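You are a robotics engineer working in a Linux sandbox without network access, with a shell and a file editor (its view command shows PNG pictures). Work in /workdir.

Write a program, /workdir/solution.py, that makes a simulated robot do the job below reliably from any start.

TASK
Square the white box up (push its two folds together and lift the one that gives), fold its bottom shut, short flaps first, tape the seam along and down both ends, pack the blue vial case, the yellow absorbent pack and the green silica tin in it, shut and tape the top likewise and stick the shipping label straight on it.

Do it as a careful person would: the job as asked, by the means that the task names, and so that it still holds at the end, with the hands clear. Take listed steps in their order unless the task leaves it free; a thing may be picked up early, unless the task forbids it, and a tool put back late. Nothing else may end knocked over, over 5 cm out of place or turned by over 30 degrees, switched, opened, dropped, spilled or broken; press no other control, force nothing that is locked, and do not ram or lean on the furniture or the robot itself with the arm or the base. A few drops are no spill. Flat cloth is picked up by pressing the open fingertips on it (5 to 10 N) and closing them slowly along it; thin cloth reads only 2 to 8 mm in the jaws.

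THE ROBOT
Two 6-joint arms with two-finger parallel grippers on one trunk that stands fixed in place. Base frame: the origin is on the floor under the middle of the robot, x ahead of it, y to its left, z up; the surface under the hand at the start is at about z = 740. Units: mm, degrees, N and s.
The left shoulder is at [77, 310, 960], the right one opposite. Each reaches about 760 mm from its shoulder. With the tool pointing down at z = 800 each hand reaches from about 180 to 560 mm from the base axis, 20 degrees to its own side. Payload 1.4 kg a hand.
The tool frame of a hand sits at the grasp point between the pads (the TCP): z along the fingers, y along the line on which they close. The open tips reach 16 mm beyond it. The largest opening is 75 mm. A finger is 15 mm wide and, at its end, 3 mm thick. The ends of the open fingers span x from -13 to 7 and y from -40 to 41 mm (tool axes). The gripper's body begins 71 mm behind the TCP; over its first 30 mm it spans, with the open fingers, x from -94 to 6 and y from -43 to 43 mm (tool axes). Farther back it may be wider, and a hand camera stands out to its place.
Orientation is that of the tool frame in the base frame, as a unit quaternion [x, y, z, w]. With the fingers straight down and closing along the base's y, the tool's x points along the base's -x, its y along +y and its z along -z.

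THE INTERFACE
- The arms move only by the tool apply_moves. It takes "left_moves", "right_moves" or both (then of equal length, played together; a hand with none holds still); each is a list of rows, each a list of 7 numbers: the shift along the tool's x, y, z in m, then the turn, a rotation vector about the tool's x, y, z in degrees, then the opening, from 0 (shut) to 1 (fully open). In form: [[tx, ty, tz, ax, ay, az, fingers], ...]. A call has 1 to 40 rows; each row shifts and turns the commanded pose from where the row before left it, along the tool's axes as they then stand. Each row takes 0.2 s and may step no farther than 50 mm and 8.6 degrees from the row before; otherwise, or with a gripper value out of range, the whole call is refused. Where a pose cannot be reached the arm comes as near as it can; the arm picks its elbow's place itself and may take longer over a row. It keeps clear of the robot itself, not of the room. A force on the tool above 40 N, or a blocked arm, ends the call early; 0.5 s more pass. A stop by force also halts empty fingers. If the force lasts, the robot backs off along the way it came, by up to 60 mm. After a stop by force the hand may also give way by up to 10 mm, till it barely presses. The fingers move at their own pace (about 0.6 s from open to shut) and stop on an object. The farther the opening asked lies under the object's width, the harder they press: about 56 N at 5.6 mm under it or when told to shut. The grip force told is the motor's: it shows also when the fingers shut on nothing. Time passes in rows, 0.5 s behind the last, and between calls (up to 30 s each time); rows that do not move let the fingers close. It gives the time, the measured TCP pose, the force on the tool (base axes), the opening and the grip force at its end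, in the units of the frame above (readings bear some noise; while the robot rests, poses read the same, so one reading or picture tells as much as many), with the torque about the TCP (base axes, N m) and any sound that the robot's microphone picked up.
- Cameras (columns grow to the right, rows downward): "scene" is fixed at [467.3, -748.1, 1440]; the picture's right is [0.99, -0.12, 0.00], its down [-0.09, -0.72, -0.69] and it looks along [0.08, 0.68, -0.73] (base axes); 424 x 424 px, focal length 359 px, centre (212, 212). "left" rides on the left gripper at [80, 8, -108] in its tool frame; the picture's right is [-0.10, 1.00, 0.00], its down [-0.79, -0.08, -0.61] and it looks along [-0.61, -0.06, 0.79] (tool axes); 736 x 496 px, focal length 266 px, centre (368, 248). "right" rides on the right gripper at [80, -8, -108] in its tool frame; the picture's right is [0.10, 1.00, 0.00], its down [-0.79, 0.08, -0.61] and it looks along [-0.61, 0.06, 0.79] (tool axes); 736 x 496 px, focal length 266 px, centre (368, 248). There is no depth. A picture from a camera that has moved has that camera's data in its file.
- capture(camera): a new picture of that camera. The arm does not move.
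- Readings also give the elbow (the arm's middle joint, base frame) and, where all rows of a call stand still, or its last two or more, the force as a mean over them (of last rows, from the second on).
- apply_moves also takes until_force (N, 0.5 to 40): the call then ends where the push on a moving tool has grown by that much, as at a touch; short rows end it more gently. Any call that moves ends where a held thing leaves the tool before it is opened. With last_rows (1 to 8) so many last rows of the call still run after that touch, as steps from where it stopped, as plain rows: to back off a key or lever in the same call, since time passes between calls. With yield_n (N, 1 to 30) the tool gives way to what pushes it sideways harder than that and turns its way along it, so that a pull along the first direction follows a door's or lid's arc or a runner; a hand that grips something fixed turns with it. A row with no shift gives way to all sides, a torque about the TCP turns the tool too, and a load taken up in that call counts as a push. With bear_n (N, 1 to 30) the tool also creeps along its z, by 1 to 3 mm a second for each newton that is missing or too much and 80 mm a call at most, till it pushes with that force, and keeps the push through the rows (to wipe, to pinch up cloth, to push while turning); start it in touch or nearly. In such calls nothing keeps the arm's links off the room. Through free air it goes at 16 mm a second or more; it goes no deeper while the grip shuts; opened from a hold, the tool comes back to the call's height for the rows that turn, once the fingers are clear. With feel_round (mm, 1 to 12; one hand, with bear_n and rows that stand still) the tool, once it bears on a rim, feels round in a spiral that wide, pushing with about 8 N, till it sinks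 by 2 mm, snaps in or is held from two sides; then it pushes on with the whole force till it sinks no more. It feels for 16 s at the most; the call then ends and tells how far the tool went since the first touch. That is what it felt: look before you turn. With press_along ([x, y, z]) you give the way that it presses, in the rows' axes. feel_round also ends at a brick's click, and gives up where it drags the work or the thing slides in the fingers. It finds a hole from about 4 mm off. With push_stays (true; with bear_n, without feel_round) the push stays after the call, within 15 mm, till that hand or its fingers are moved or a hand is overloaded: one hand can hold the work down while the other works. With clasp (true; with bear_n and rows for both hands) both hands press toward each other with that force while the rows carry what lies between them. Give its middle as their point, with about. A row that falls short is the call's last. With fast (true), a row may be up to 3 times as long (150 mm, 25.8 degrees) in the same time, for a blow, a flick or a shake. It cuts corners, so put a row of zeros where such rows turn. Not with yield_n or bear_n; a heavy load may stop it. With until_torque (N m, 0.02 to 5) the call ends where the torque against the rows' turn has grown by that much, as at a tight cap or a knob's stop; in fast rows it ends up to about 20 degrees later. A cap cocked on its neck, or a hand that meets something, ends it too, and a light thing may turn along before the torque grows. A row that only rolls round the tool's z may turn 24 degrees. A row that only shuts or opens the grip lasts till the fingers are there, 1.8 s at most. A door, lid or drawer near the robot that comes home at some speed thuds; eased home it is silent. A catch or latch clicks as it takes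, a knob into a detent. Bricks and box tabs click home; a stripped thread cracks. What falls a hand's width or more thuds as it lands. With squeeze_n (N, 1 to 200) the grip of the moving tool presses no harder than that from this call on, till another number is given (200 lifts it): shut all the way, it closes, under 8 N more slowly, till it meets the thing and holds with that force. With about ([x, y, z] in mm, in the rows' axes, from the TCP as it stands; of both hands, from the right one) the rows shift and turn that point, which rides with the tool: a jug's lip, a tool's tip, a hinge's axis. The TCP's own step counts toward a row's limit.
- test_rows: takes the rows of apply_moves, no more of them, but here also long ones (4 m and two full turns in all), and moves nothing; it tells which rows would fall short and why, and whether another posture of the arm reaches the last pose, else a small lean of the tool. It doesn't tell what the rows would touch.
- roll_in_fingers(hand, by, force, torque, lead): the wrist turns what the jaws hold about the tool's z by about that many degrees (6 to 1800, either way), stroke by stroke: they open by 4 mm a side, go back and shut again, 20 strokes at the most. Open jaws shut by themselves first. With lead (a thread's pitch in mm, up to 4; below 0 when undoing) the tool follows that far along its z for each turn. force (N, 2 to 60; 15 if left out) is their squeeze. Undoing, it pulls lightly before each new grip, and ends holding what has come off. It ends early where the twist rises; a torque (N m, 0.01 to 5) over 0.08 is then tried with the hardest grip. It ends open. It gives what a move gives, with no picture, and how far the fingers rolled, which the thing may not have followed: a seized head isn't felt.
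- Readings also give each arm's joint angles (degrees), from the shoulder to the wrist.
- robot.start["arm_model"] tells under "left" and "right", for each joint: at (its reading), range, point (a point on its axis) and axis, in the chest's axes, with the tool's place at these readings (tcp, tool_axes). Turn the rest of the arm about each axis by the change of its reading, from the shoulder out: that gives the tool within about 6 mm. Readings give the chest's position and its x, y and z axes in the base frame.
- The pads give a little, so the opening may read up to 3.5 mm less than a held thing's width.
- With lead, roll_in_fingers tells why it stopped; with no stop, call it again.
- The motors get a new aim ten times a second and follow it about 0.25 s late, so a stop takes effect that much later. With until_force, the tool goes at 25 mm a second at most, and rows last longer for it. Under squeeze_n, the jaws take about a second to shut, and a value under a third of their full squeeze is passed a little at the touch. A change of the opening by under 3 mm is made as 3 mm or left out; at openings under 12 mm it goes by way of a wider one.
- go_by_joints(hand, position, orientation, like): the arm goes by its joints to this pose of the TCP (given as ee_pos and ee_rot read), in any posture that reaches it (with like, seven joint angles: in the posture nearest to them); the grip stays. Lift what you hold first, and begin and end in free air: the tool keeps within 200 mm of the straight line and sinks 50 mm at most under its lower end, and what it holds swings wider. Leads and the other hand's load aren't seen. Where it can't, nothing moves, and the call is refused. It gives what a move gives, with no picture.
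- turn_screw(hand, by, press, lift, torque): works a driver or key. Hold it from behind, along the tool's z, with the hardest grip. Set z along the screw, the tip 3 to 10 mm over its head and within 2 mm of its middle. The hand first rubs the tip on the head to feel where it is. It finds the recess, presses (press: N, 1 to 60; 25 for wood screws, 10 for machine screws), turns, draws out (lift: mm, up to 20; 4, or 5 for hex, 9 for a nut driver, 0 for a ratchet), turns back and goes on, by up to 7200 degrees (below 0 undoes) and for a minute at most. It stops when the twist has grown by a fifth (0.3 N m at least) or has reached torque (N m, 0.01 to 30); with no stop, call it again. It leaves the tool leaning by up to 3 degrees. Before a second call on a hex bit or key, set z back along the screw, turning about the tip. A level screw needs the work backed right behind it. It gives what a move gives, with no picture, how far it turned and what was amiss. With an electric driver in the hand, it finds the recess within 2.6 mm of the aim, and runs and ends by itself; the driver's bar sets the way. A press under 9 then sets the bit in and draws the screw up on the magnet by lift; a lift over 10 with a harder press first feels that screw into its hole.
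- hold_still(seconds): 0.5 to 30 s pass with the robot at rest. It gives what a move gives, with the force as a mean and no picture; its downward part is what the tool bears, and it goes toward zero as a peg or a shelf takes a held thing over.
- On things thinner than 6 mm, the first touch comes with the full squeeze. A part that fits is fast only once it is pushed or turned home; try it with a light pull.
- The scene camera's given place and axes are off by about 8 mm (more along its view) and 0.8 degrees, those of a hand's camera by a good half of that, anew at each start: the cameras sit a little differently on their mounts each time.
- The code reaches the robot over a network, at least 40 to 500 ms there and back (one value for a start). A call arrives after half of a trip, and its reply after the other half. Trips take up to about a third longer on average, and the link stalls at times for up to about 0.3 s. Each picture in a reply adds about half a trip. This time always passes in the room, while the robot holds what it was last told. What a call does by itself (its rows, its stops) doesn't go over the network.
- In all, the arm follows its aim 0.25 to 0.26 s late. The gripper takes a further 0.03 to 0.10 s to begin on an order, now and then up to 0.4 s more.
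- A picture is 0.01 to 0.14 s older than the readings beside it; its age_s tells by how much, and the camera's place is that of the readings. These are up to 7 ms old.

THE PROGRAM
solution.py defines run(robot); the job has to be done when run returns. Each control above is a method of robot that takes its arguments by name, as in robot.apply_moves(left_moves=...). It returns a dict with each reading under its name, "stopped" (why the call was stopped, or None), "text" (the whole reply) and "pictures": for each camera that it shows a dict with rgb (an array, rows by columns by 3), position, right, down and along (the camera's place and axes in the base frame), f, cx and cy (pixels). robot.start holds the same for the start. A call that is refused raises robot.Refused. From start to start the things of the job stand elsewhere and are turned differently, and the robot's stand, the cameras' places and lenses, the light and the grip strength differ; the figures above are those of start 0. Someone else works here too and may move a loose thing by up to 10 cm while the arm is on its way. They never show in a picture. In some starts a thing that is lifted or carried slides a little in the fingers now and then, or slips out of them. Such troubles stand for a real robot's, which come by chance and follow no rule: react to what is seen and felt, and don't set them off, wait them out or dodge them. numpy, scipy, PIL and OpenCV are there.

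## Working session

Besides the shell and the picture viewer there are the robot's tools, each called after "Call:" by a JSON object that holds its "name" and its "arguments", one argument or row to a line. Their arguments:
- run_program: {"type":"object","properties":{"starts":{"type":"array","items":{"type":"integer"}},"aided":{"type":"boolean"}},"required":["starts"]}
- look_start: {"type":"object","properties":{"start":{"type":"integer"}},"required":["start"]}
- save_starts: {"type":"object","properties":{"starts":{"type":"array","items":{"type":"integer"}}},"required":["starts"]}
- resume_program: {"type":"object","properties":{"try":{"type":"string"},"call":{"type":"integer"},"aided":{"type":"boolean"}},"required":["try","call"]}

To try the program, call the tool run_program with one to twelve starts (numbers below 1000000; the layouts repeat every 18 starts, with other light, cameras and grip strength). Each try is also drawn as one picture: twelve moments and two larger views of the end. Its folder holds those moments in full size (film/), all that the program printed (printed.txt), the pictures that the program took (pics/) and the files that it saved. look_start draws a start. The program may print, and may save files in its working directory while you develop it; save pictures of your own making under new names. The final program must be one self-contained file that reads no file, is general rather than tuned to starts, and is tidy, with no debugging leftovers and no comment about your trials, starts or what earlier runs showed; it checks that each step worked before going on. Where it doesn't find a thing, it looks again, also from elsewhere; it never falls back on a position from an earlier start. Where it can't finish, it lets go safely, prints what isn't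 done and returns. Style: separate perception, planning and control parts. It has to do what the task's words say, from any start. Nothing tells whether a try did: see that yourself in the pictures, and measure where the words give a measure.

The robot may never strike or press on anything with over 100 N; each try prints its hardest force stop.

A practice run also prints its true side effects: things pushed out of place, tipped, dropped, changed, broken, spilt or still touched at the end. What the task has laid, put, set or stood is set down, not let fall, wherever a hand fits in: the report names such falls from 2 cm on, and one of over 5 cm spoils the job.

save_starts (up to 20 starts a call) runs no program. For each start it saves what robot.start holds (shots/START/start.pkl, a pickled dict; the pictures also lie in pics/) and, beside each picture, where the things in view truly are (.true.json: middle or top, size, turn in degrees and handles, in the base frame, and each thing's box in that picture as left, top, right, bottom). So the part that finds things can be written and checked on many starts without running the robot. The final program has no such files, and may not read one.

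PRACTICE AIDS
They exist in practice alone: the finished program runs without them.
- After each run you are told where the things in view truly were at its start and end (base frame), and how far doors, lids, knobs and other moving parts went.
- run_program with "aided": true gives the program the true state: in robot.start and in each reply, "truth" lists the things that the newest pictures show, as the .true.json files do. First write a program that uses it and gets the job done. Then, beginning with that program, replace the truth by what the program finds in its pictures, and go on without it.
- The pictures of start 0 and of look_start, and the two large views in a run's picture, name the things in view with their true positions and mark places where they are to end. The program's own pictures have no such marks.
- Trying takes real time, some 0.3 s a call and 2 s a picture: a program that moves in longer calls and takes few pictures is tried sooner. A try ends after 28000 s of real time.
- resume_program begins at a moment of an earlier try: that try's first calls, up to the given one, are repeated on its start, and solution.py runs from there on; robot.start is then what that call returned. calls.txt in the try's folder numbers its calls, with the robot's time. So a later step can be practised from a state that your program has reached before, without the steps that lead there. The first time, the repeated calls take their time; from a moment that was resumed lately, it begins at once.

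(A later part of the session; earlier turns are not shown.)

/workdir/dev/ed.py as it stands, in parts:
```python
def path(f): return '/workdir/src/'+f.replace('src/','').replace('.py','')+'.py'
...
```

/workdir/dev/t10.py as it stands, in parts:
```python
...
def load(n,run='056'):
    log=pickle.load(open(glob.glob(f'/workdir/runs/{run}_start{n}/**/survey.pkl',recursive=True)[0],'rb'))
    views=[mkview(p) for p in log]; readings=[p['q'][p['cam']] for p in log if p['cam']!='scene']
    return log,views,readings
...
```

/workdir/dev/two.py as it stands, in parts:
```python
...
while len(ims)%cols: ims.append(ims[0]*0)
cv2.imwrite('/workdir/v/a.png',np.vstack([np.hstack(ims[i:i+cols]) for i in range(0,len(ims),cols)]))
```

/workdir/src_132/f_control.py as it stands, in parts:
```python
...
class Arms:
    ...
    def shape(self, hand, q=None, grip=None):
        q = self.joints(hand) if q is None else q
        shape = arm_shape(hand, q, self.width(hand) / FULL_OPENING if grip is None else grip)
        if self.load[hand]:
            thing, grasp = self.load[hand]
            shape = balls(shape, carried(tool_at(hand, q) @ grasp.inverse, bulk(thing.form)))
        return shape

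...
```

```bash
cd /workdir && cat src/g_job.py
```

```text
# ======================================================================================
# The job
# ======================================================================================

# Postures of the left arm from which its camera sees the table; the right arm mirrors them.
SURVEY = ((-29, -42, 145, 18, 24, -59), (-53, -42, 149, 23, -53, 20), (-25, 15, 95, 50, 0, -25),
          (14, 10, 95, 58, 0, 0), (16, 10, 104, 29, 63, 99), (-55, -15, 111, 70, -19, 95),
          (30, 30, 103, 62, 60, -81), (-10, -25, 125, 45, 10, 0))
LOOKOUTS = (SURVEY[7], SURVEY[0], SURVEY[1], SURVEY[3])
UNKNOWN_TABLE = [block((900, 0, 790), (1280, 2000, 100)), block((900, 0, 900), (520, 2000, 400))]


class Worker:
    """Looks, makes room, and picks things up and puts them down."""

    def __init__(self, robot):
        self.arms = Arms(robot)
        self.eyes = Eyes(robot, self.arms)
        self.bench = Bench()
        self.things = self.bench.things
        self.homes = {}
        self.movable = set(ITEM_SIZE)

    @property
    def free_hands(self):
        return [hand for hand in HANDS if not self.arms.load[hand]]

    def named(self, names):
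        return [self.things[name] for name in names]

    def travel(self, **goals):
        self.arms.travel([*self.bench.blocks(), self.bench.table, *self.bench.floor], **goals)

    def planner(self, *things):
        return Planner(self.bench, self.arms.offsets, *things)

    def survey(self):
        self.arms.anchor(*HANDS)
        views, readings = [], []
        for posture in SURVEY:
            self.arms.travel(TRUNK + UNKNOWN_TABLE, **postured(posture, HANDS))
            views += self.eyes.look(*(CAMERAS if posture in LOOKOUTS[::2] else HANDS))
            readings += [self.arms.readings(hand) for hand in HANDS]
        self.eyes.calibrate(views, readings, self.bench)
        for name in (FLAT, *LOOSE):
            if name not in self.things:
                self.see(name)

    def lookouts(self):
        """Gives the views from where the hands are, and then those from one place after another."""
        yield self.eyes.look()
        for posture in LOOKOUTS:
            self.travel(**postured(posture, self.free_hands))
            yield self.eyes.look()

    def glance(self, name, views, *states):
        """Looks for a thing in some views, and tells whether it was found."""
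        self.bench.review(views, name)
        return self.bench.find(name, views, states)

    def seek(self, name, *states):
        return any(self.glance(name, views, *states) for views in accumulate(self.lookouts()))

    def see(self, name, *states):
        if not self.seek(name, *states):
            if name in ITEM_SIZE:
                self.things.pop(name, None)
            raise Trouble(f"the {name} is not to be seen")
        return self.things[name]

    def moved_in(self, look):
        """The names of the things that a look shows to have left their places."""
        before = dict(self.things)
        look()
        return [name for name, thing in self.things.items() if has_moved(before[name], thing)]

    def check_unmoved(self, look):
        moved = self.moved_in(look)
        if moved:
            raise Trouble(f"the {moved[0]} has been moved")

    def taped_share(self, points):
        """The share of some points on the box at which tape is seen."""
        for views in self.lookouts():
            share = share_coloured(points, "taped card", views, self.bench.blocks())
            if share is not None:
                return share
        raise Trouble("the work is not to be seen")

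    def make_room(self, recipe, name, *also):
        """Moves what has to be moved for a recipe, and gives it with all its values settled."""
        content_with = AMPLE
        for _ in range(7):
            plan = self.planner(*self.named((name, *also))).plan(recipe, self.movable, content_with)
            if plan.in_the_way:
                self.set_aside(plan.in_the_way[0], plan.script.sweep)
            elif plan.place:
                self.shift(name, plan.place)
                content_with = BEARABLE - 1
            else:
                return recipe.given(**plan.values)
            recipe = recipe.like(plan.values)
        raise Trouble(f"no room can be made to work on the {name}")

    def prepare(self, recipe, *names):
        """Takes the hands to the first pose of a recipe, and gives it settled for the things as seen from there."""
        for _ in range(4):
            settled = self.make_room(recipe, *names)
            self.travel(**settled(*self.named(names))["ready"][0].aims)
            self.arms.anchor(*HANDS)
            if not self.moved_in(partial(self.see, names[-1])):
                self.travel(**settled(*self.named(names))["ready"][0].aims)
                return settled
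        raise Trouble("things do not stay where they are")

    def script(self, recipe, *names):
        return self.prepare(recipe, *names)(*self.named(names))

    def shift(self, name, goal):
        recipe = dragging if name == FLAT or self.things[name].lean > 30 else shifting
        script = self.script(recipe.given(goal=goal), name)
        self.arms.follow(script["take"], 5)
        self.arms.follow(script["shift"], 7, 2)
        self.bench.put(self.things[name].at(goal))
        self.arms.follow(script["leave"])
        self.see(name)

    def pick_up(self, name, hand, script):
        thing = self.things[name]
        self.arms.follow(script["near"], 10)
        self.check_unmoved(lambda: self.glance(name, self.eyes.look(hand, "scene")))
        self.arms.follow(script["take"], 10)
        self.arms.grip(thing.holding.squeeze, **{hand: 0.0})
        if not self.grips(hand, thing):
            raise Trouble(f"the {name} is not in the fingers")
        self.homes.setdefault(name, thing.place)
        self.arms.load[hand] = Load(thing, script.grasp)
        del self.things[name]
        self.arms.follow(script["lift"], 10)
        self.check_hold(hand)

    def grips(self, hand, thing):
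        return abs(self.arms.width(hand) - thing.holding.width) < 7

    def check_hold(self, hand):
        thing = self.arms.load[hand].thing
        if not self.grips(hand, thing):
            raise Trouble(f"the {thing.name} has slipped from the fingers")

    def put_down(self, hand, place):
        """Sets what a hand carries down from just above a place, and lets go of it."""
        thing, grasp = self.arms.load[hand]
        self.arms.move(5, **{hand: place @ grasp})
        self.arms.load[hand] = None
        self.bench.put(thing.at(place))
        self.arms.grip(**{hand: thing.holding.opening})
        self.arms.move(12, **{hand: (place @ grasp).backed(75)})

    def move_thing(self, name, hand, script):
        self.pick_up(name, hand, script)
        self.arms.follow(script["carry"], 20, 5)
        self.check_unmoved(lambda: self.bench.review(self.eyes.look(hand, "scene")))
        self.put_down(hand, script.result.place)
        self.see(name)

    def set_aside(self, name, sweep):
        """Moves an item out of the way of a sweep, or at least to where it can be gripped."""
        item, hand = self.things[name], nearer_hand(self.things[name])
        self.movable.discard(name)
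        try:
            spot = self.planner(item).free_spot(hand, sweep)
            self.move_thing(name, hand, self.script(setting_aside.given(hand=hand, spot=spot), name))
        except NoRoom:
            script = self.script(drawing_in.given(hand=nearer_hand(self.things[name])), name)
            self.bench.put(script.result)
            self.arms.follow(script["draw"], 5)
            self.see(name)
        finally:
            self.movable.add(name)

    def put_back(self, hand):
        """Sets what a hand carries down where it was taken from."""
        thing, grasp = self.arms.load[hand]
        self.travel(**{**REST, hand: (thing.place @ grasp).raised(60)})
        self.check_hold(hand)
        self.put_down(hand, thing.place)

    def let_go(self):
        """Frees both hands after a mishap and takes them to rest."""
        self.arms.relax(*HANDS)
        for hand in HANDS:
            if self.arms.load[hand] and not self.grips(hand, self.arms.load[hand].thing):
                self.arms.load[hand] = None
        for hand in self.free_hands:
            with suppress(Trouble):
                self.arms.withdraw(hand)
        for hand in HANDS:
            if self.arms.load[hand] and self.arms.load[hand].thing.name != LABEL:
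                self.put_back(hand)
        self.travel(**REST)


def postured(posture, hands):
    return {hand: Aim(tool_at(hand, mirrored(hand, posture)), 1.0) for hand in hands}


def has_moved(before, after, by=16, turned_by=8):
    distance, angle = before.place.apart(after.place)
    return distance > by or before.on_side != after.on_side or not before.is_round and angle > turned_by


def nearer_hand(thing):
    return "left" if thing.place.p[1] > 0 else "right"


ATTEMPTS = 7


class Job(Worker):
    """The steps of the task. Each can be taken up again from the state in which a mishap has left it."""

    def __init__(self, robot):
        super().__init__(robot)
        self.packed = {}

    def steps(self):
        return [("find the things", self.survey),
                ("square the box up", self.square_up),
                ("stand the box on end", self.stand_up),
                ("fold the bottom's short flaps in", self.fold_short),
                ("shut and tape the bottom", self.shut_and_tape),
                ("turn the box over", self.turn_over),
                *((f"pack the {name}", partial(self.pack, name)) for name in STOWAGE),
                ("fold the top's short flaps in", self.fold_short),
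                ("shut and tape the top", self.shut_and_tape),
                ("put the tape gun back", self.return_gun),
                ("stick the label on", self.stick_label)]

    def persist(self, step):
        for attempt in range(ATTEMPTS):
            try:
                if attempt and self.things:
                    self.recover()
                return step()
            except Trouble as trouble:
                print(f"A try failed, as {trouble}.")
        raise Trouble(f"{ATTEMPTS} tries in a row failed")

    def recover(self):
        """Frees the hands and finds out how the box stands and where things that were lost now are."""
        self.let_go()
        if FLAT in self.things and not self.seek(FLAT):
            self.bench.put(Carton(BOX, self.things.pop(FLAT).place @ lying(30), tip=90.0, lean=60.0))
        if BOX in self.things:
            self.see(BOX, *self.box.upsets)
        if GUN not in self.things:
            self.see(GUN)
        for name in set(ITEM_SIZE) - set(self.things) - set(self.packed):
            if self.seek(name) and BOX in self.things:
                if self.box.surrounds(self.things[name]):
                    self.packed[name] = self.things.pop(name)

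    @property
    def box(self):
        return self.things[BOX]

    def change_box(self, **changes):
        self.bench.put(replace(self.box, **changes))

    def tip_of(self, hand):
        return self.arms.tool(hand) @ self.arms.aim[hand].at

    def lift_fold(self):
        """Brings the fold of the flat box half way up, and gives the script by which that goes on."""
        recipe = self.prepare(opening.given(height=UPPER_LAYER), FLAT)
        flat, height, wanted = self.things[FLAT], UPPER_LAYER + 2, UPPER_LAYER
        self.arms.follow(recipe(flat)["sound"], 4)
        table = self.tip_of("right")[2]
        for _ in range(14):
            script = recipe(flat, height=height)
            self.arms.follow(script["take"], 4)
            reached, span = self.tip_of("right")[2] - table, self.tip_of("left") - self.tip_of("right")
            if self.arms.pushing("right") @ unit(span) < 5:
                self.arms.move(8, left=script["take"][0].aims["left"], right=script["ready"][0].aims["right"])
                height, wanted = height - 3, wanted - 0.7
                continue
            if -1.3 < reached - wanted < 0.8:
                self.arms.follow(script["lift"], 5)
                if np.linalg.norm(self.tip_of("left") - self.tip_of("right")) < np.linalg.norm(span) - 9:
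                    self.things.pop(FLAT)
                    return script
                self.arms.follow(script["lift"][-2:2:-1] + script["take"][-1:], 5)
                wanted += 1.0
            self.arms.follow(script["take"][-2::-1], 5)
            height += wanted - reached
        raise Trouble("the fold does not give")

    def square_up(self):
        if FLAT in self.things:
            script = self.lift_fold()
        elif self.box.lean > 30:
            script = self.script(reopening, BOX)
            self.arms.follow(script["sound"][:1] + script["take"] + script.get("lift", []), 4)
        else:
            return
        self.bench.put(script.result)
        self.arms.follow(script["raise"] + script["clear"], 5)
        self.travel(left=REST["left"])
        self.arms.follow(script["shear"], 6)
        if self.arms.miss("right")[2] < -7:
            raise Trouble("the finger has come off the fold")
        self.arms.follow(script["over"], 6)
        if self.see(BOX, *self.box.upsets[2:]).lean > 30:
            raise Trouble("the box has sprung back too far")

    def stand_up(self):
        self.square_up()
        if self.box.tip == 0:
            return
        recipe = self.prepare(standing_up, BOX)
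        script = recipe(self.box, sole=12)
        self.arms.follow(script["take"], 8)
        self.arms.grip(25, left=0.0, right=0.0)
        self.arms.follow(script["turn"], 8, 2.5)
        self.arms.follow(script["rest"], 3)
        hanging = self.arms.borne()
        for sole in np.arange(8, -6, -1.5):
            script = recipe(self.box, sole=sole)
            self.arms.follow(script["rest"], 3)
            if self.arms.borne() - hanging > 7:
                break
        self.arms.grip(3, left=0.0, right=0.0)
        self.arms.follow(script["swing"], 3)
        before = self.box
        self.bench.put(script.result)
        self.arms.grip(left=0.5, right=0.5)
        self.arms.follow(script["leave"], 10)
        if self.see(BOX, before).tip != 0:
            raise Trouble("the box has not stood up")

    def lay_down(self):
        script, before = self.script(laying_down, BOX), self.box
        self.arms.follow(script["take"], 4)
        self.arms.follow(script["turn"], 6)
        self.bench.put(script.result)
        self.arms.follow(script["leave"], 4)
        if self.see(BOX, before).tip != 90:
            raise Trouble("the box has not lain down")

    def turn_over(self):
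        if not self.box.bottom_shut:
            self.change_box(tip=180.0, lean=0.0, flaps=UPRIGHT, bottom_shut=True)
        if self.box.tip == 180:
            self.lay_down()
        self.stand_up()

    def bend(self, recipe, hand, flap):
        script = self.script(recipe.given(hand=hand, flap=flap), BOX)
        self.bench.put(script.result)
        self.arms.follow(script["take"], 10)
        self.arms.follow(script["bend"], 6, 4, squeeze=25)
        self.arms.follow(script["leave"], 12)

    def least_folded(self, flaps):
        """The smallest angle by which some flaps are seen to be folded in, once the hands are out of the way."""
        self.change_box(in_doubt=flaps)
        self.travel(**REST)
        self.see(BOX)
        return min(self.box.flaps[flap] for flap in flaps)

    def push_flaps(self, recipe):
        script = self.script(recipe, BOX)
        self.change_box(in_doubt=script.result.in_doubt)
        self.arms.follow(script["fold"], 6, 4)
        self.bench.put(script.result)
        self.arms.follow(script["leave"], 10, 4)
        return self.least_folded(script.result.in_doubt)

    def bend_short(self):
        for hand, flap in zip(HANDS, SHORT_FLAPS):
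            if self.box.flaps[flap] < 10:
                self.bend(bending_short, hand, flap)
        return self.least_folded(SHORT_FLAPS)

    def fold_short(self):
        """The long flaps on which the box has stood may lean in and catch the short ones; they are then splayed."""
        self.make_room(folding_short, BOX)
        if self.bend_short() < 7 and self.box.bottom_shut:
            for flap in LONG_FLAPS:
                self.bend(splaying, "left", flap)
            self.bend_short()
        if self.push_flaps(folding_short) < 70:
            raise Trouble("a short flap has sprung back too far")
        self.bench.put(self.box.folded(90, *SHORT_FLAPS))

    def fold_long(self):
        for flap in LONG_FLAPS:
            if self.box.flaps[flap] < 20:
                self.bend(bending_long, "left", flap)
        if self.push_flaps(folding_long) < 36:
            raise Trouble("a long flap has sprung back too far")

    def shut_and_tape(self):
        if GUN not in self.homes:
            self.park_gun()
        if self.box.flaps != SHUT:
            self.make_room(taping.given(grasp=WORKING_GRASP), BOX, GUN)
            if min(self.box.flaps[2:]) < 36:
                self.fold_long()
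                self.make_room(taping.given(grasp=WORKING_GRASP), BOX, GUN)
            self.pick_up(GUN, "right", self.script_for_gun(taking_gun))
            self.check_gun()
            self.tape()
            self.put_back("right")
            self.see(GUN)
        box = self.see(BOX).frame
        if self.taped_share(box @ SEAM) < 0.8 or self.taped_share(box @ TAIL) < 0.5:
            self.bench.put(self.box.expected(65, *LONG_FLAPS))
            raise Trouble("the tape does not cover the seam")

    def park_gun(self):
        """Where the gun cannot be gripped, it is first slid nearer."""
        for _ in range(4):
            try:
                return self.move_thing(GUN, "right", self.script(parking_gun, GUN))
            except NoRoom:
                self.haul_gun()
        raise NoRoom("there is no room to grip the tape gun")

    def haul_gun(self):
        script = self.script(hauling_gun, GUN)
        self.homes.setdefault(GUN, self.things[GUN].place)
        self.arms.follow(script["take"], 5)
        self.arms.grip(30, right=0.0)
        if self.arms.width("right") < 15:
            raise Trouble("the fingers have missed the boss of the tape gun")
        self.arms.follow(script["haul"], 5)
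        self.bench.put(script.result)
        self.arms.follow(script["leave"], 8)
        self.see(GUN)

    def script_for_gun(self, recipe, *beside):
        try:
            return self.script(recipe, *beside, GUN)
        except NoRoom:
            self.park_gun()
            return self.script(recipe, *beside, GUN)

    def check_gun(self):
        hub = self.arms.tool("right") @ self.arms.load["right"].grasp.inverse @ Frame(HUB)
        if self.arms.width("right") > HOLDING[GUN].width + 2 or slide_in_jaws(hub, *self.eyes.look("right")) > 8:
            raise Trouble("the tape gun has slid in the fingers")

    def check_box(self, views):
        before = self.box
        if not self.bench.find(BOX, views) or has_moved(before, self.box):
            raise Trouble("the box has been moved")

    def true_grasp(self):
        """The grasp of the gun, corrected across the seam by how the left hand's camera sees its tape."""
        grasp = self.arms.load["right"].grasp
        view = self.eyes.look("left", hiding=["left"])
        self.check_box(view + self.eyes.look("scene"))
        held = self.arms.aim["right"].tool @ grasp.inverse
        off = fit_across(LOOSE_TAPE.at(held), held.R[:, 2], view, self.box.model.blocks)
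        if off is None:
            raise Trouble("the tape is not to be seen in the gun")
        return grasp.shifted(-off * UP)

    def tape(self):
        gun, grasp = self.arms.load["right"]
        plan = self.planner(self.box, gun).plan(taping.given(grasp=grasp).here())
        self.travel(**plan.script["ready"][0].aims)
        self.check_gun()
        recipe = taping.given(grasp=self.true_grasp()).like(plan.values).here()
        recipe = recipe.given(**self.planner(self.box, gun).plan(recipe).values)
        self.change_box(in_doubt=LONG_FLAPS)
        self.start_tape(partial(recipe, self.box, gun))
        self.finish_tape(partial(recipe, crept(self.box, self.eyes.look("scene"), self.bench.blocks(BOX)), gun))
        self.change_box(flaps=SHUT, in_doubt=())

    def start_tape(self, script_of):
        """Runs the tape up the first end wall and far enough along the seam to hold the flaps, and changes the hold."""
        script = script_of()
        self.arms.follow(script["ready"], 8)
        self.arms.follow(script["hold"], 4)
        self.arms.follow(script["wall"] + script["corner"], 4)
        if "rip" not in self.arms.heard:
            raise Trouble("the tape has not taken hold on the end wall")
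        self.arms.follow(script["start"], 4)
        for clearance in (24, 38, None):
            if self.arms.lag("right") < 45:
                break
            if not clearance:
                raise Trouble("the roller is caught on the edge of the box")
            self.arms.follow(script_of(clearance=clearance)["corner"] + script["start"], 4)
        self.arms.follow(script["let go"], 8)
        swap = script["swap"][0]
        self.arms.travel(self.bench.blocks(BOX) + swap.worked.blocks, left=swap.aims["left"])
        self.arms.follow(script["brace"], 8)

    def finish_tape(self, script_of):
        """Runs the tape along the rest of the seam and down the second end wall, and cuts it off."""
        script = script_of()
        self.arms.follow(script["finish"] + script["down"], 4)
        for clearance in (24, 38):
            if self.arms.lag("right") > 35:
                script = script_of(clearance=clearance)
                self.arms.follow(script["down"], 4)
        self.arms.follow(script["cut"], 4)
        self.arms.follow(script["leave"], 8)

    def return_gun(self):
        home = self.things[GUN].at(self.homes[GUN])
        if has_moved(home, self.things[GUN]):
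            self.move_thing(GUN, "right", self.script_for_gun(returning_gun.given(home=home.place), BOX))
        if has_moved(home, self.things[GUN], 30, 15):
            raise Trouble("the tape gun is not back in its place")

    def prepare_packing(self, name):
        """An item that cannot be gripped in a way that suits the box is first laid elsewhere."""
        base = self.packed[CASE].size[2] if name == TIN else 0
        for _ in range(3):
            try:
                return self.prepare(packing.given(hand=nearer_hand(self.things[name]), base=base), BOX, name)
            except NoRoom:
                self.set_aside(name, bulk(self.box.model))
        raise NoRoom(f"there is no room to pack the {name}")

    def carry_in(self, name):
        recipe = self.prepare_packing(name)
        item, hand = self.things[name], recipe.values["hand"]
        script = recipe(self.box, item)
        self.pick_up(name, hand, script)
        self.travel(**{hand: script["above"][0].aims[hand]._replace(grip=0.0)})
        self.check_hold(hand)
        self.check_box(self.eyes.look())
        script = recipe(self.box, item)
        way_in = [pose.aims[hand]._replace(grip=0.0) for pose in script["above"] + script["lower"]]
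        self.arms.move(10, **{hand: way_in[:-1]})
        self.arms.move(5, **{hand: way_in[-1]})
        self.arms.load[hand], self.packed[name] = None, item
        self.arms.grip(**{hand: script["leave"][0].aims[hand].grip})
        self.arms.follow(script["leave"], 12)

    def pack(self, name):
        if name in self.things:
            self.carry_in(name)
        view = self.eyes.look(self.prepare(peering, BOX).values["hand"])
        if (share_coloured(self.box.frame @ INSIDE, MODELS[name].colours[0], view, ()) or 0) < 0.005:
            self.packed.pop(name, None)
            raise Trouble(f"the {name} is not to be seen in the box")
        self.packed.setdefault(name, Item(name, self.box.place))

    def peel_label(self):
        recipe = self.make_room(peeling, FEEDER)
        self.make_room(labelling.given(grasp=recipe(self.things[FEEDER]).grasp), BOX)
        script = self.script(peeling.like(recipe.values).given(flipped=recipe.values["flipped"]), FEEDER)
        feeder = self.things[FEEDER].place
        self.arms.follow(script["take"], 5)
        self.arms.grip(left=0.0)
        if self.arms.width("left") > 1.5:
            raise Trouble("the fingers have caught the feeder's edge")
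        self.arms.follow(script["peel"], 5)
        if (share_coloured(feeder @ LABEL_BED, "pale", self.eyes.look("left"), ()) or 0) > 0.35:
            raise Trouble("the label has not come off the feeder")
        self.bench.put(Thing(BARE_FEEDER, self.things.pop(FEEDER).place))
        self.arms.load["left"] = Load(Thing(LABEL, feeder), script.grasp)

    def lay_label(self):
        script = self.script(labelling.given(grasp=self.arms.load["left"].grasp).here(), BOX)
        self.arms.load["left"] = None
        self.arms.follow(script["lay"], 4)
        self.arms.follow(script["press"], 6)
        self.arms.follow(script["let go"], 4)
        self.travel(**script["away"][0].aims)
        self.arms.follow(script["dab"], 14)
        self.travel(**REST)

    def stick_label(self):
        if FEEDER in self.things:
            self.peel_label()
        if self.arms.load["left"]:
            self.lay_label()
        box = self.see(BOX).frame
        if all(self.taped_share(box @ (UNDER_LABEL * vec(1, half, 1))) > 0.15 for half in (-1, 1)):
            raise Trouble("the label is not where it should be on the box")


def run(robot):
    job = Job(robot)
    steps = job.steps()
    try:
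        while steps:
            job.persist(steps[0][1])
            steps.pop(0)
    except Exception as failure:
        print(f"Giving up, as {failure}. Not done: " + "; ".join(what for what, _ in steps) + ".")
        for tidy in (job.let_go, job.return_gun) if job.homes.get(GUN) else (job.let_go,):
            with suppress(Exception):
                tidy()
    else:
        print("The box is packed, taped and labelled.")
```

```bash
cd /workdir && ls runs/133_start89/pics | head -30; ls runs/133_start89/pics | grep scene | grep -v json | tr '\n' ' '; cat runs/133_start89/printed.txt; ls runs/133_start89/film
```

```text
000_left.json
000_left.png
000_right.json
000_right.png
000_scene.json
000_scene.png
004_left.json
004_left.png
005_right.json
005_right.png
008_left.json
008_left.png
009_right.json
009_right.png
010_scene.json
010_scene.png
012_left.json
012_left.png
013_right.json
013_right.png
016_left.json
016_left.png
017_right.json
017_right.png
020_left.json
020_left.png
021_right.json
021_right.png
023_left.json
023_left.png
000_scene.png 010_scene.png 034_scene.png 041_scene.png 047_scene.png 055_scene.png 062_scene.png 080_scene.png 087_scene.png 095_scene.png 102_scene.png 120_scene.png 126_scene.png 137_scene.png 146_scene.png 152_scene.png 161_scene.png 167_scene.png 171_scene.png 177_scene.png 183_scene.png 189_scene.png 197_scene.png 203_scene.png 214_scene.png 225_scene.png 232_scene.png 238_scene.png 242_scene.png 250_scene.png 260_scene.png 274_scene.png 277_scene.png 280_scene.png 283_scene.png 289_scene.png 295_scene.png 299_scene.png 305_scene.png 311_scene.png 317_scene.png 321_scene.png 335_scene.png 338_scene.png 344_scene.png 351_scene.png 357_scene.png 364_scene.png 370_scene.png 377_scene.png 383_scene.png 398_scene.png 404_scene.png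 411_scene.png 417_scene.png 421_scene.png 433_scene.png 439_scene.png 446_scene.png 452_scene.png 459_scene.png 465_scene.png 469_scene.png 476_scene.png 486_scene.png 494_scene.png 501_scene.png 507_scene.png 511_scene.png 518_scene.png 528_scene.png 536_scene.png 540_scene.png 547_scene.png 557_scene.png 565_scene.png 572_scene.png 578_scene.png 588_scene.png 596_scene.png 602_scene.png 610_scene.png 616_scene.png 623_scene.png 629_scene.png 639_scene.png 649_scene.png 656_scene.png 662_scene.png 666_scene.png 674_scene.png 683_scene.png 695_scene.png 698_scene.png 701_scene.png 704_scene.png 710_scene.png 714_scene.png 720_scene.png 726_scene.png 732_scene.png 736_scene.png 740_scene.png 744_scene.png 748_scene.png 758_scene.png 764_scene.png 768_scene.png 772_scene.png 776_scene.png 780_scene.png 790_scene.png 796_scene.png 800_scene.png 804_scene.png 808_scene.png 812_scene.png 822_scene.png 828_scene.png 832_scene.png 836_scene.png 840_scene.png 844_scene.png 854_scene.png 860_scene.png 864_scene.png 868_scene.png 872_scene.png 876_scene.png 886_scene.png 892_scene.png 896_scene.png 900_scene.png 904_scene.png 908_scene.png 918_scene.png 924_scene.png 928_scene.png 932_scene.png 936_scene.png 940_scene.png A try failed, as a move was stopped: stopped in row 7 (left hand): the held thing left the tool; the commanded pose is now the measured one.
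A try failed, as the blue vial case is not in the fingers.
A try failed, as the label feeder is not to be seen.
A try failed, as the label feeder is not to be seen.
A try failed, as the label feeder is not to be seen.
A try failed, as the label feeder is not to be seen.
A try failed, as the label feeder is not to be seen.
A try failed, as the label feeder is not to be seen.
A try failed, as the label feeder is not to be seen.
Giving up, as 7 tries in a row failed. Not done: stick the label on.
00_0s.png
01_737s.png
02_1005s.png
03_1256s.png
04_1315s.png
05_1374s.png
06_1423s.png
07_1458s.png
08_1483s.png
09_1524s.png
10_1558s.png
11_1591s.png
```

```bash
cd /workdir && cat > dev/sheet.py <<'E'
"""sheet.py RUN CAM FROM TO [STEP] [-crop l,t,r,b] [-w W]"""
import sys, glob, os, cv2, numpy as np
a = sys.argv[1:]
def opt(k, d):
    if k in a:
        i = a.index(k); v = a[i+1]; del a[i:i+2]; return v
    return d
crop = opt('-crop', None); W = int(opt('-w', 212))
run, cam, lo, hi = a[0], a[1], int(a[2]), int(a[3]); step = int(a[4]) if len(a) > 4 else 1
fs = sorted(glob.glob(f'/workdir/runs/{run}/pics/*_{cam}.png'))
fs = [f for f in fs if lo <= int(os.path.basename(f).split('_')[0]) <= hi][::step]
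ims = []
for f in fs:
    im = cv2.imread(f)
    if crop:
        l, t, r, b = map(int, crop.split(',')); im = im[t:b, l:r]
    im = cv2.resize(im, (W, int(W*im.shape[0]/im.shape[1])), interpolation=cv2.INTER_AREA)
    cv2.putText(im, os.path.basename(f)[:3], (3, 14), 0, .5, (0, 255, 255), 1)
    ims.append(im)
n = max(1, 1500 // W)
while len(ims) % n: ims.append(np.zeros_like(ims[0]))
cv2.imwrite('/workdir/v/a.png', np.vstack([np.hstack(ims[i:i+n]) for i in range(0, len(ims), n)]))
E
python dev/sheet.py 133_start89 scene 0 470 1 -crop 60,30,300,230 -w 180
```

```text
(no output)
```

View /workdir/v/a.png

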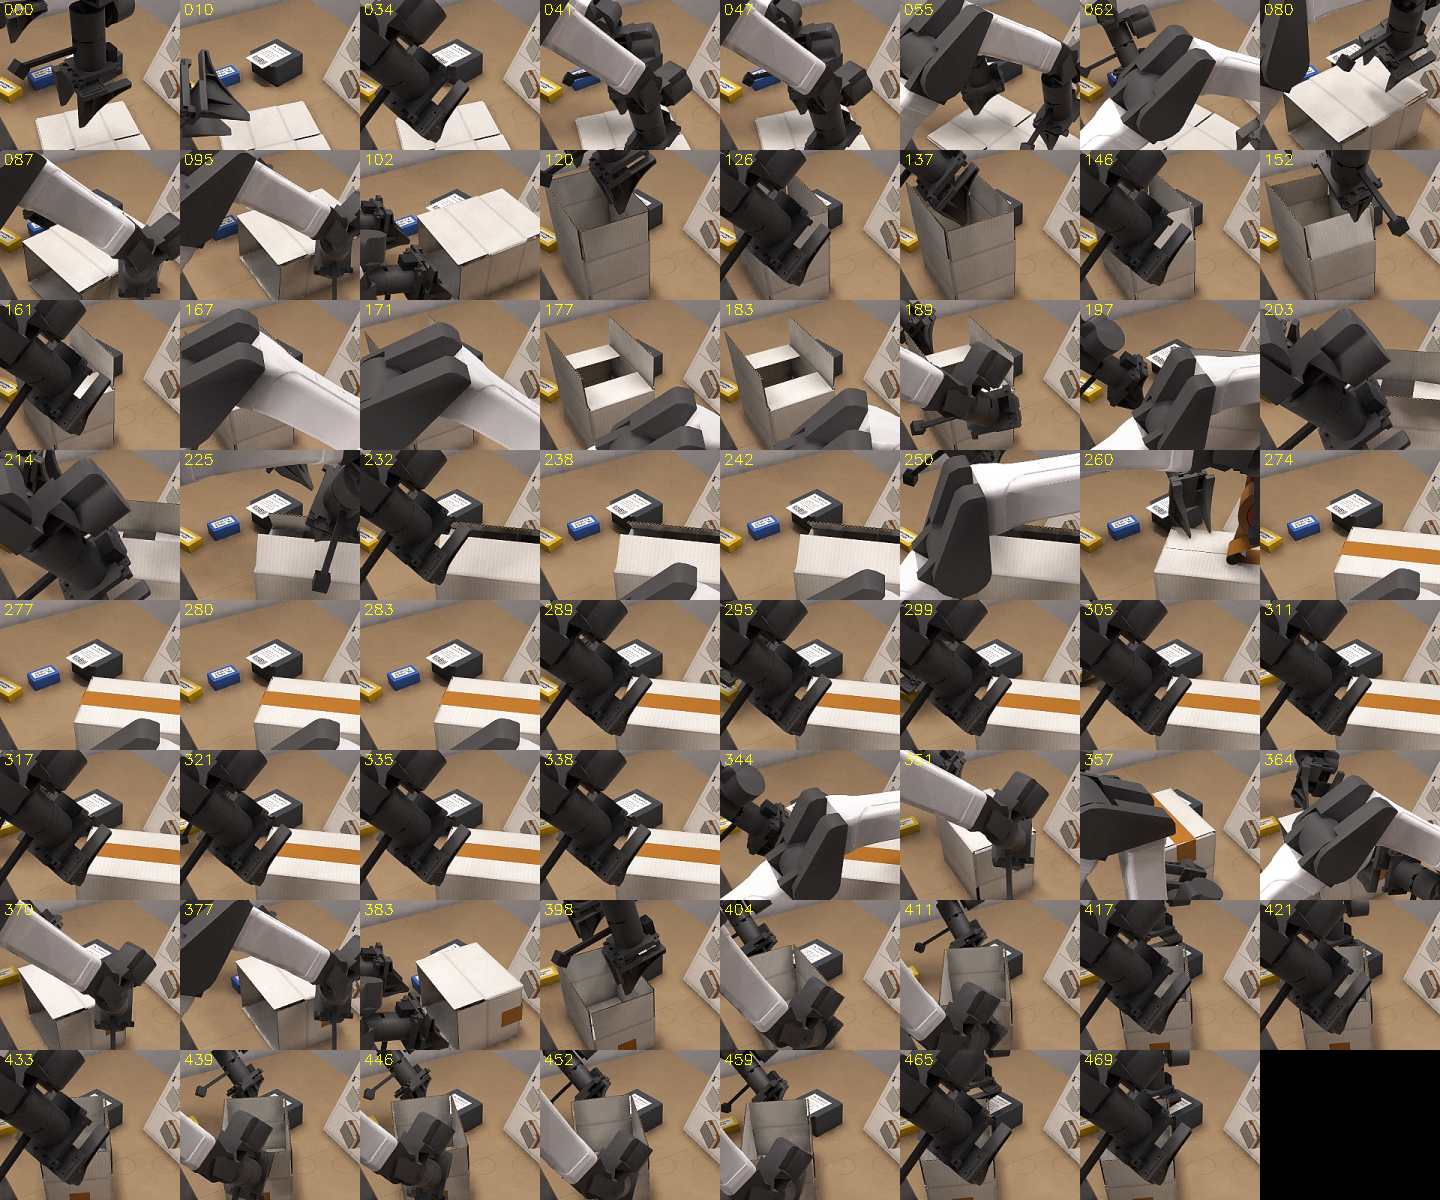

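```bash
cd /workdir && python dev/sheet.py 133_start89 scene 404 610 1 -crop 60,30,300,230 -w 250; sed -n 385,470p runs/133_start89/calls.txt | grep -v capture | tr '\n' ';'
```

```text
387 733.0 s apply_moves;388 733.7 s go_by_joints;389 734.5 s go_by_joints;393 736.0 s apply_moves;394 737.1 s apply_moves;397 739.3 s apply_moves;398 740.5 s apply_moves;399 741.3 s go_by_joints;400 742.0 s go_by_joints;401 743.0 s apply_moves;402 745.6 s apply_moves;403 746.6 s apply_moves;404 749.4 s apply_moves;405 752.8 s apply_moves;409 762.1 s apply_moves;410 762.9 s go_by_joints;411 763.6 s go_by_joints;415 765.2 s apply_moves;416 767.0 s apply_moves;417 769.8 s apply_moves;418 772.3 s apply_moves;422 781.2 s apply_moves;423 782.1 s go_by_joints;424 782.9 s go_by_joints;428 784.5 s apply_moves;429 786.3 s apply_moves;430 789.0 s apply_moves;431 791.4 s apply_moves;435 802.3 s apply_moves;436 803.1 s go_by_joints;437 803.8 s go_by_joints;441 805.2 s apply_moves;442 806.4 s apply_moves;445 808.6 s apply_moves;446 811.2 s apply_moves;447 812.9 s apply_moves;448 817.0 s apply_moves;452 821.5 s apply_moves;453 824.1 s apply_moves;454 825.1 s apply_moves;455 829.1 s apply_moves;456 833.4 s apply_moves;457 834.2 s go_by_joints;458 835.0 s go_by_joints;462 837.0 s apply_moves;464 845.9 s apply_moves;465 846.6 s go_by_joints;466 847.4 s go_by_joints;470 849.4 s apply_moves;
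```

View /workdir/v/a.png

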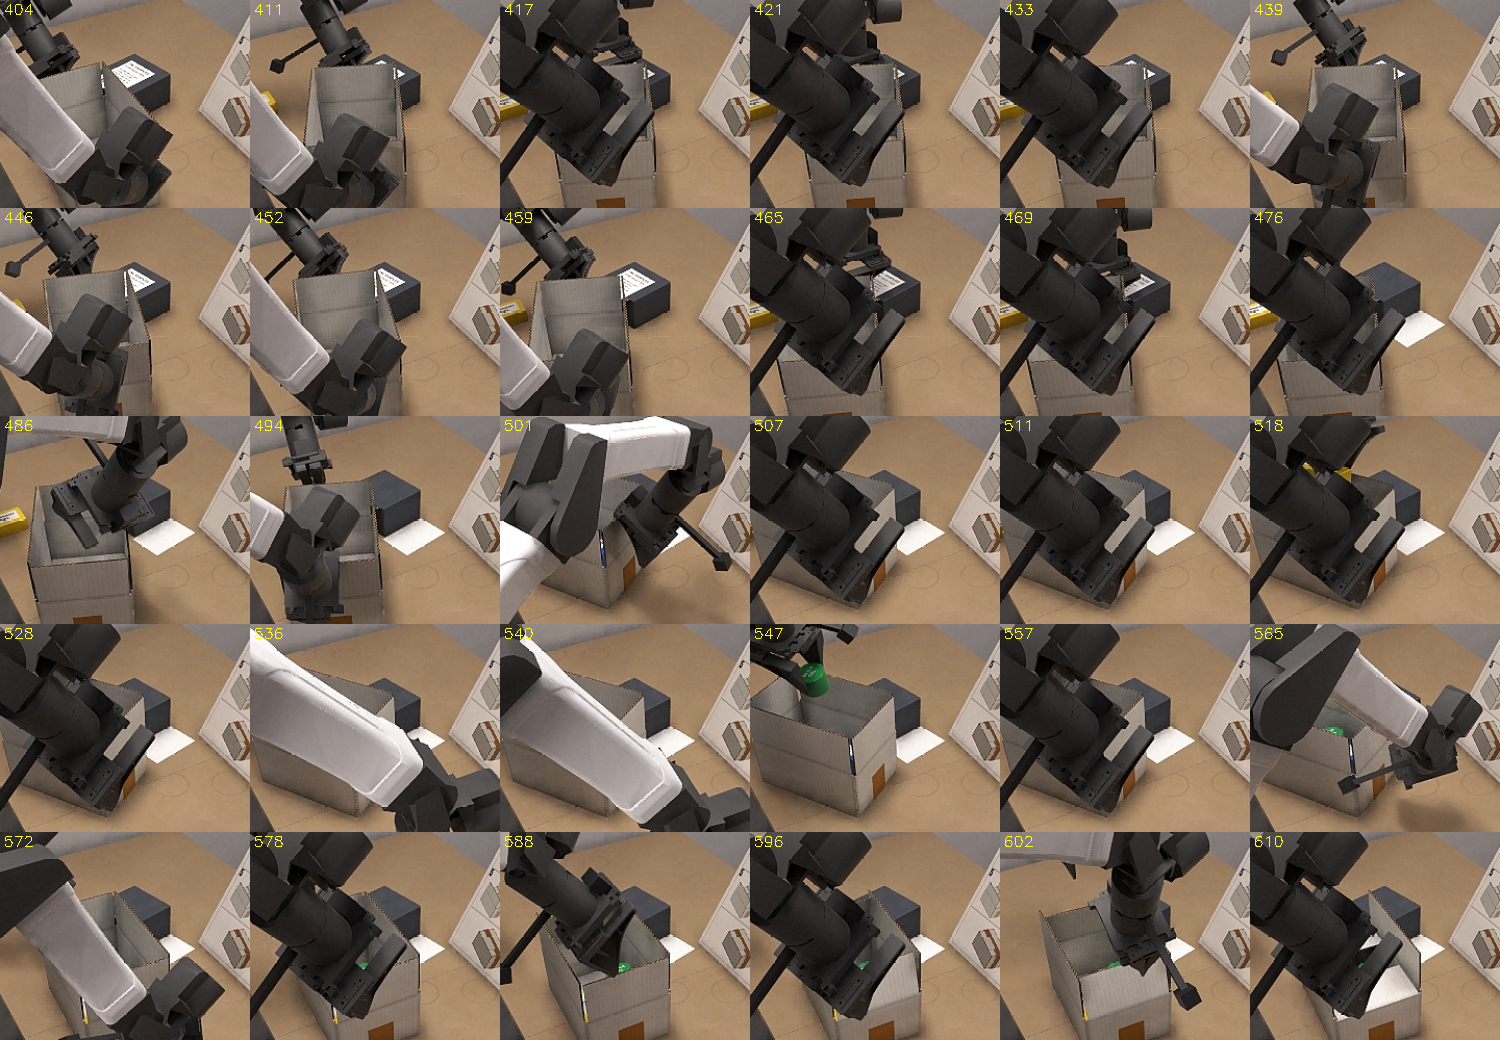

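```bash
cd /workdir && python dev/sheet.py 133_start89 left 412 490 1 -w 375; ls runs/133_start89/pics | awk -F_ '$1>=412 && $1<=490' | grep png | tr '\n' ' '; python - <<'E'
import json
for n in ['463_left','468_left','474_left']:
    try:
        print(n, json.load(open(f'/workdir/runs/133_start89/pics/{n}.json')))
    except Exception as e: print(e)
E
```

```text
415_left.png 416_right.png 417_scene.png 420_left.png 421_scene.png 431_left.png 432_right.png 433_scene.png 437_left.png 438_right.png 439_scene.png 444_left.png 445_right.png 446_scene.png 450_left.png 451_right.png 452_scene.png 457_left.png 458_right.png 459_scene.png 463_left.png 464_right.png 465_scene.png 468_left.png 469_scene.png 474_left.png 475_right.png 476_scene.png 484_left.png 485_right.png 486_scene.png 488_right.png 463_left {'position': [403.8, 180.7, 949.5], 'right': [0.0612, 0.997, -0.048], 'down': [0.8136, -0.0219, 0.581], 'along': [0.5781, -0.0747, -0.8125], 'f': 265.8, 'cx': 368.0, 'cy': 248.0, 'age_s': 0.109}
468_left {'position': [401.9, 181.0, 922.7], 'right': [0.0612, 0.9969, -0.0499], 'down': [0.809, -0.0203, 0.5875], 'along': [0.5846, -0.0763, -0.8077], 'f': 265.8, 'cx': 368.0, 'cy': 248.0, 'age_s': 0.096}
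474_left {'position': [322.1, -55.9, 1076.0], 'right': [-0.8138, 0.5219, -0.2554], 'down': [0.3207, 0.7701, 0.5515], 'along': [0.4845, 0.367, -0.7941], 'f': 265.8, 'cx': 368.0, 'cy': 248.0, 'age_s': 0.111}
```

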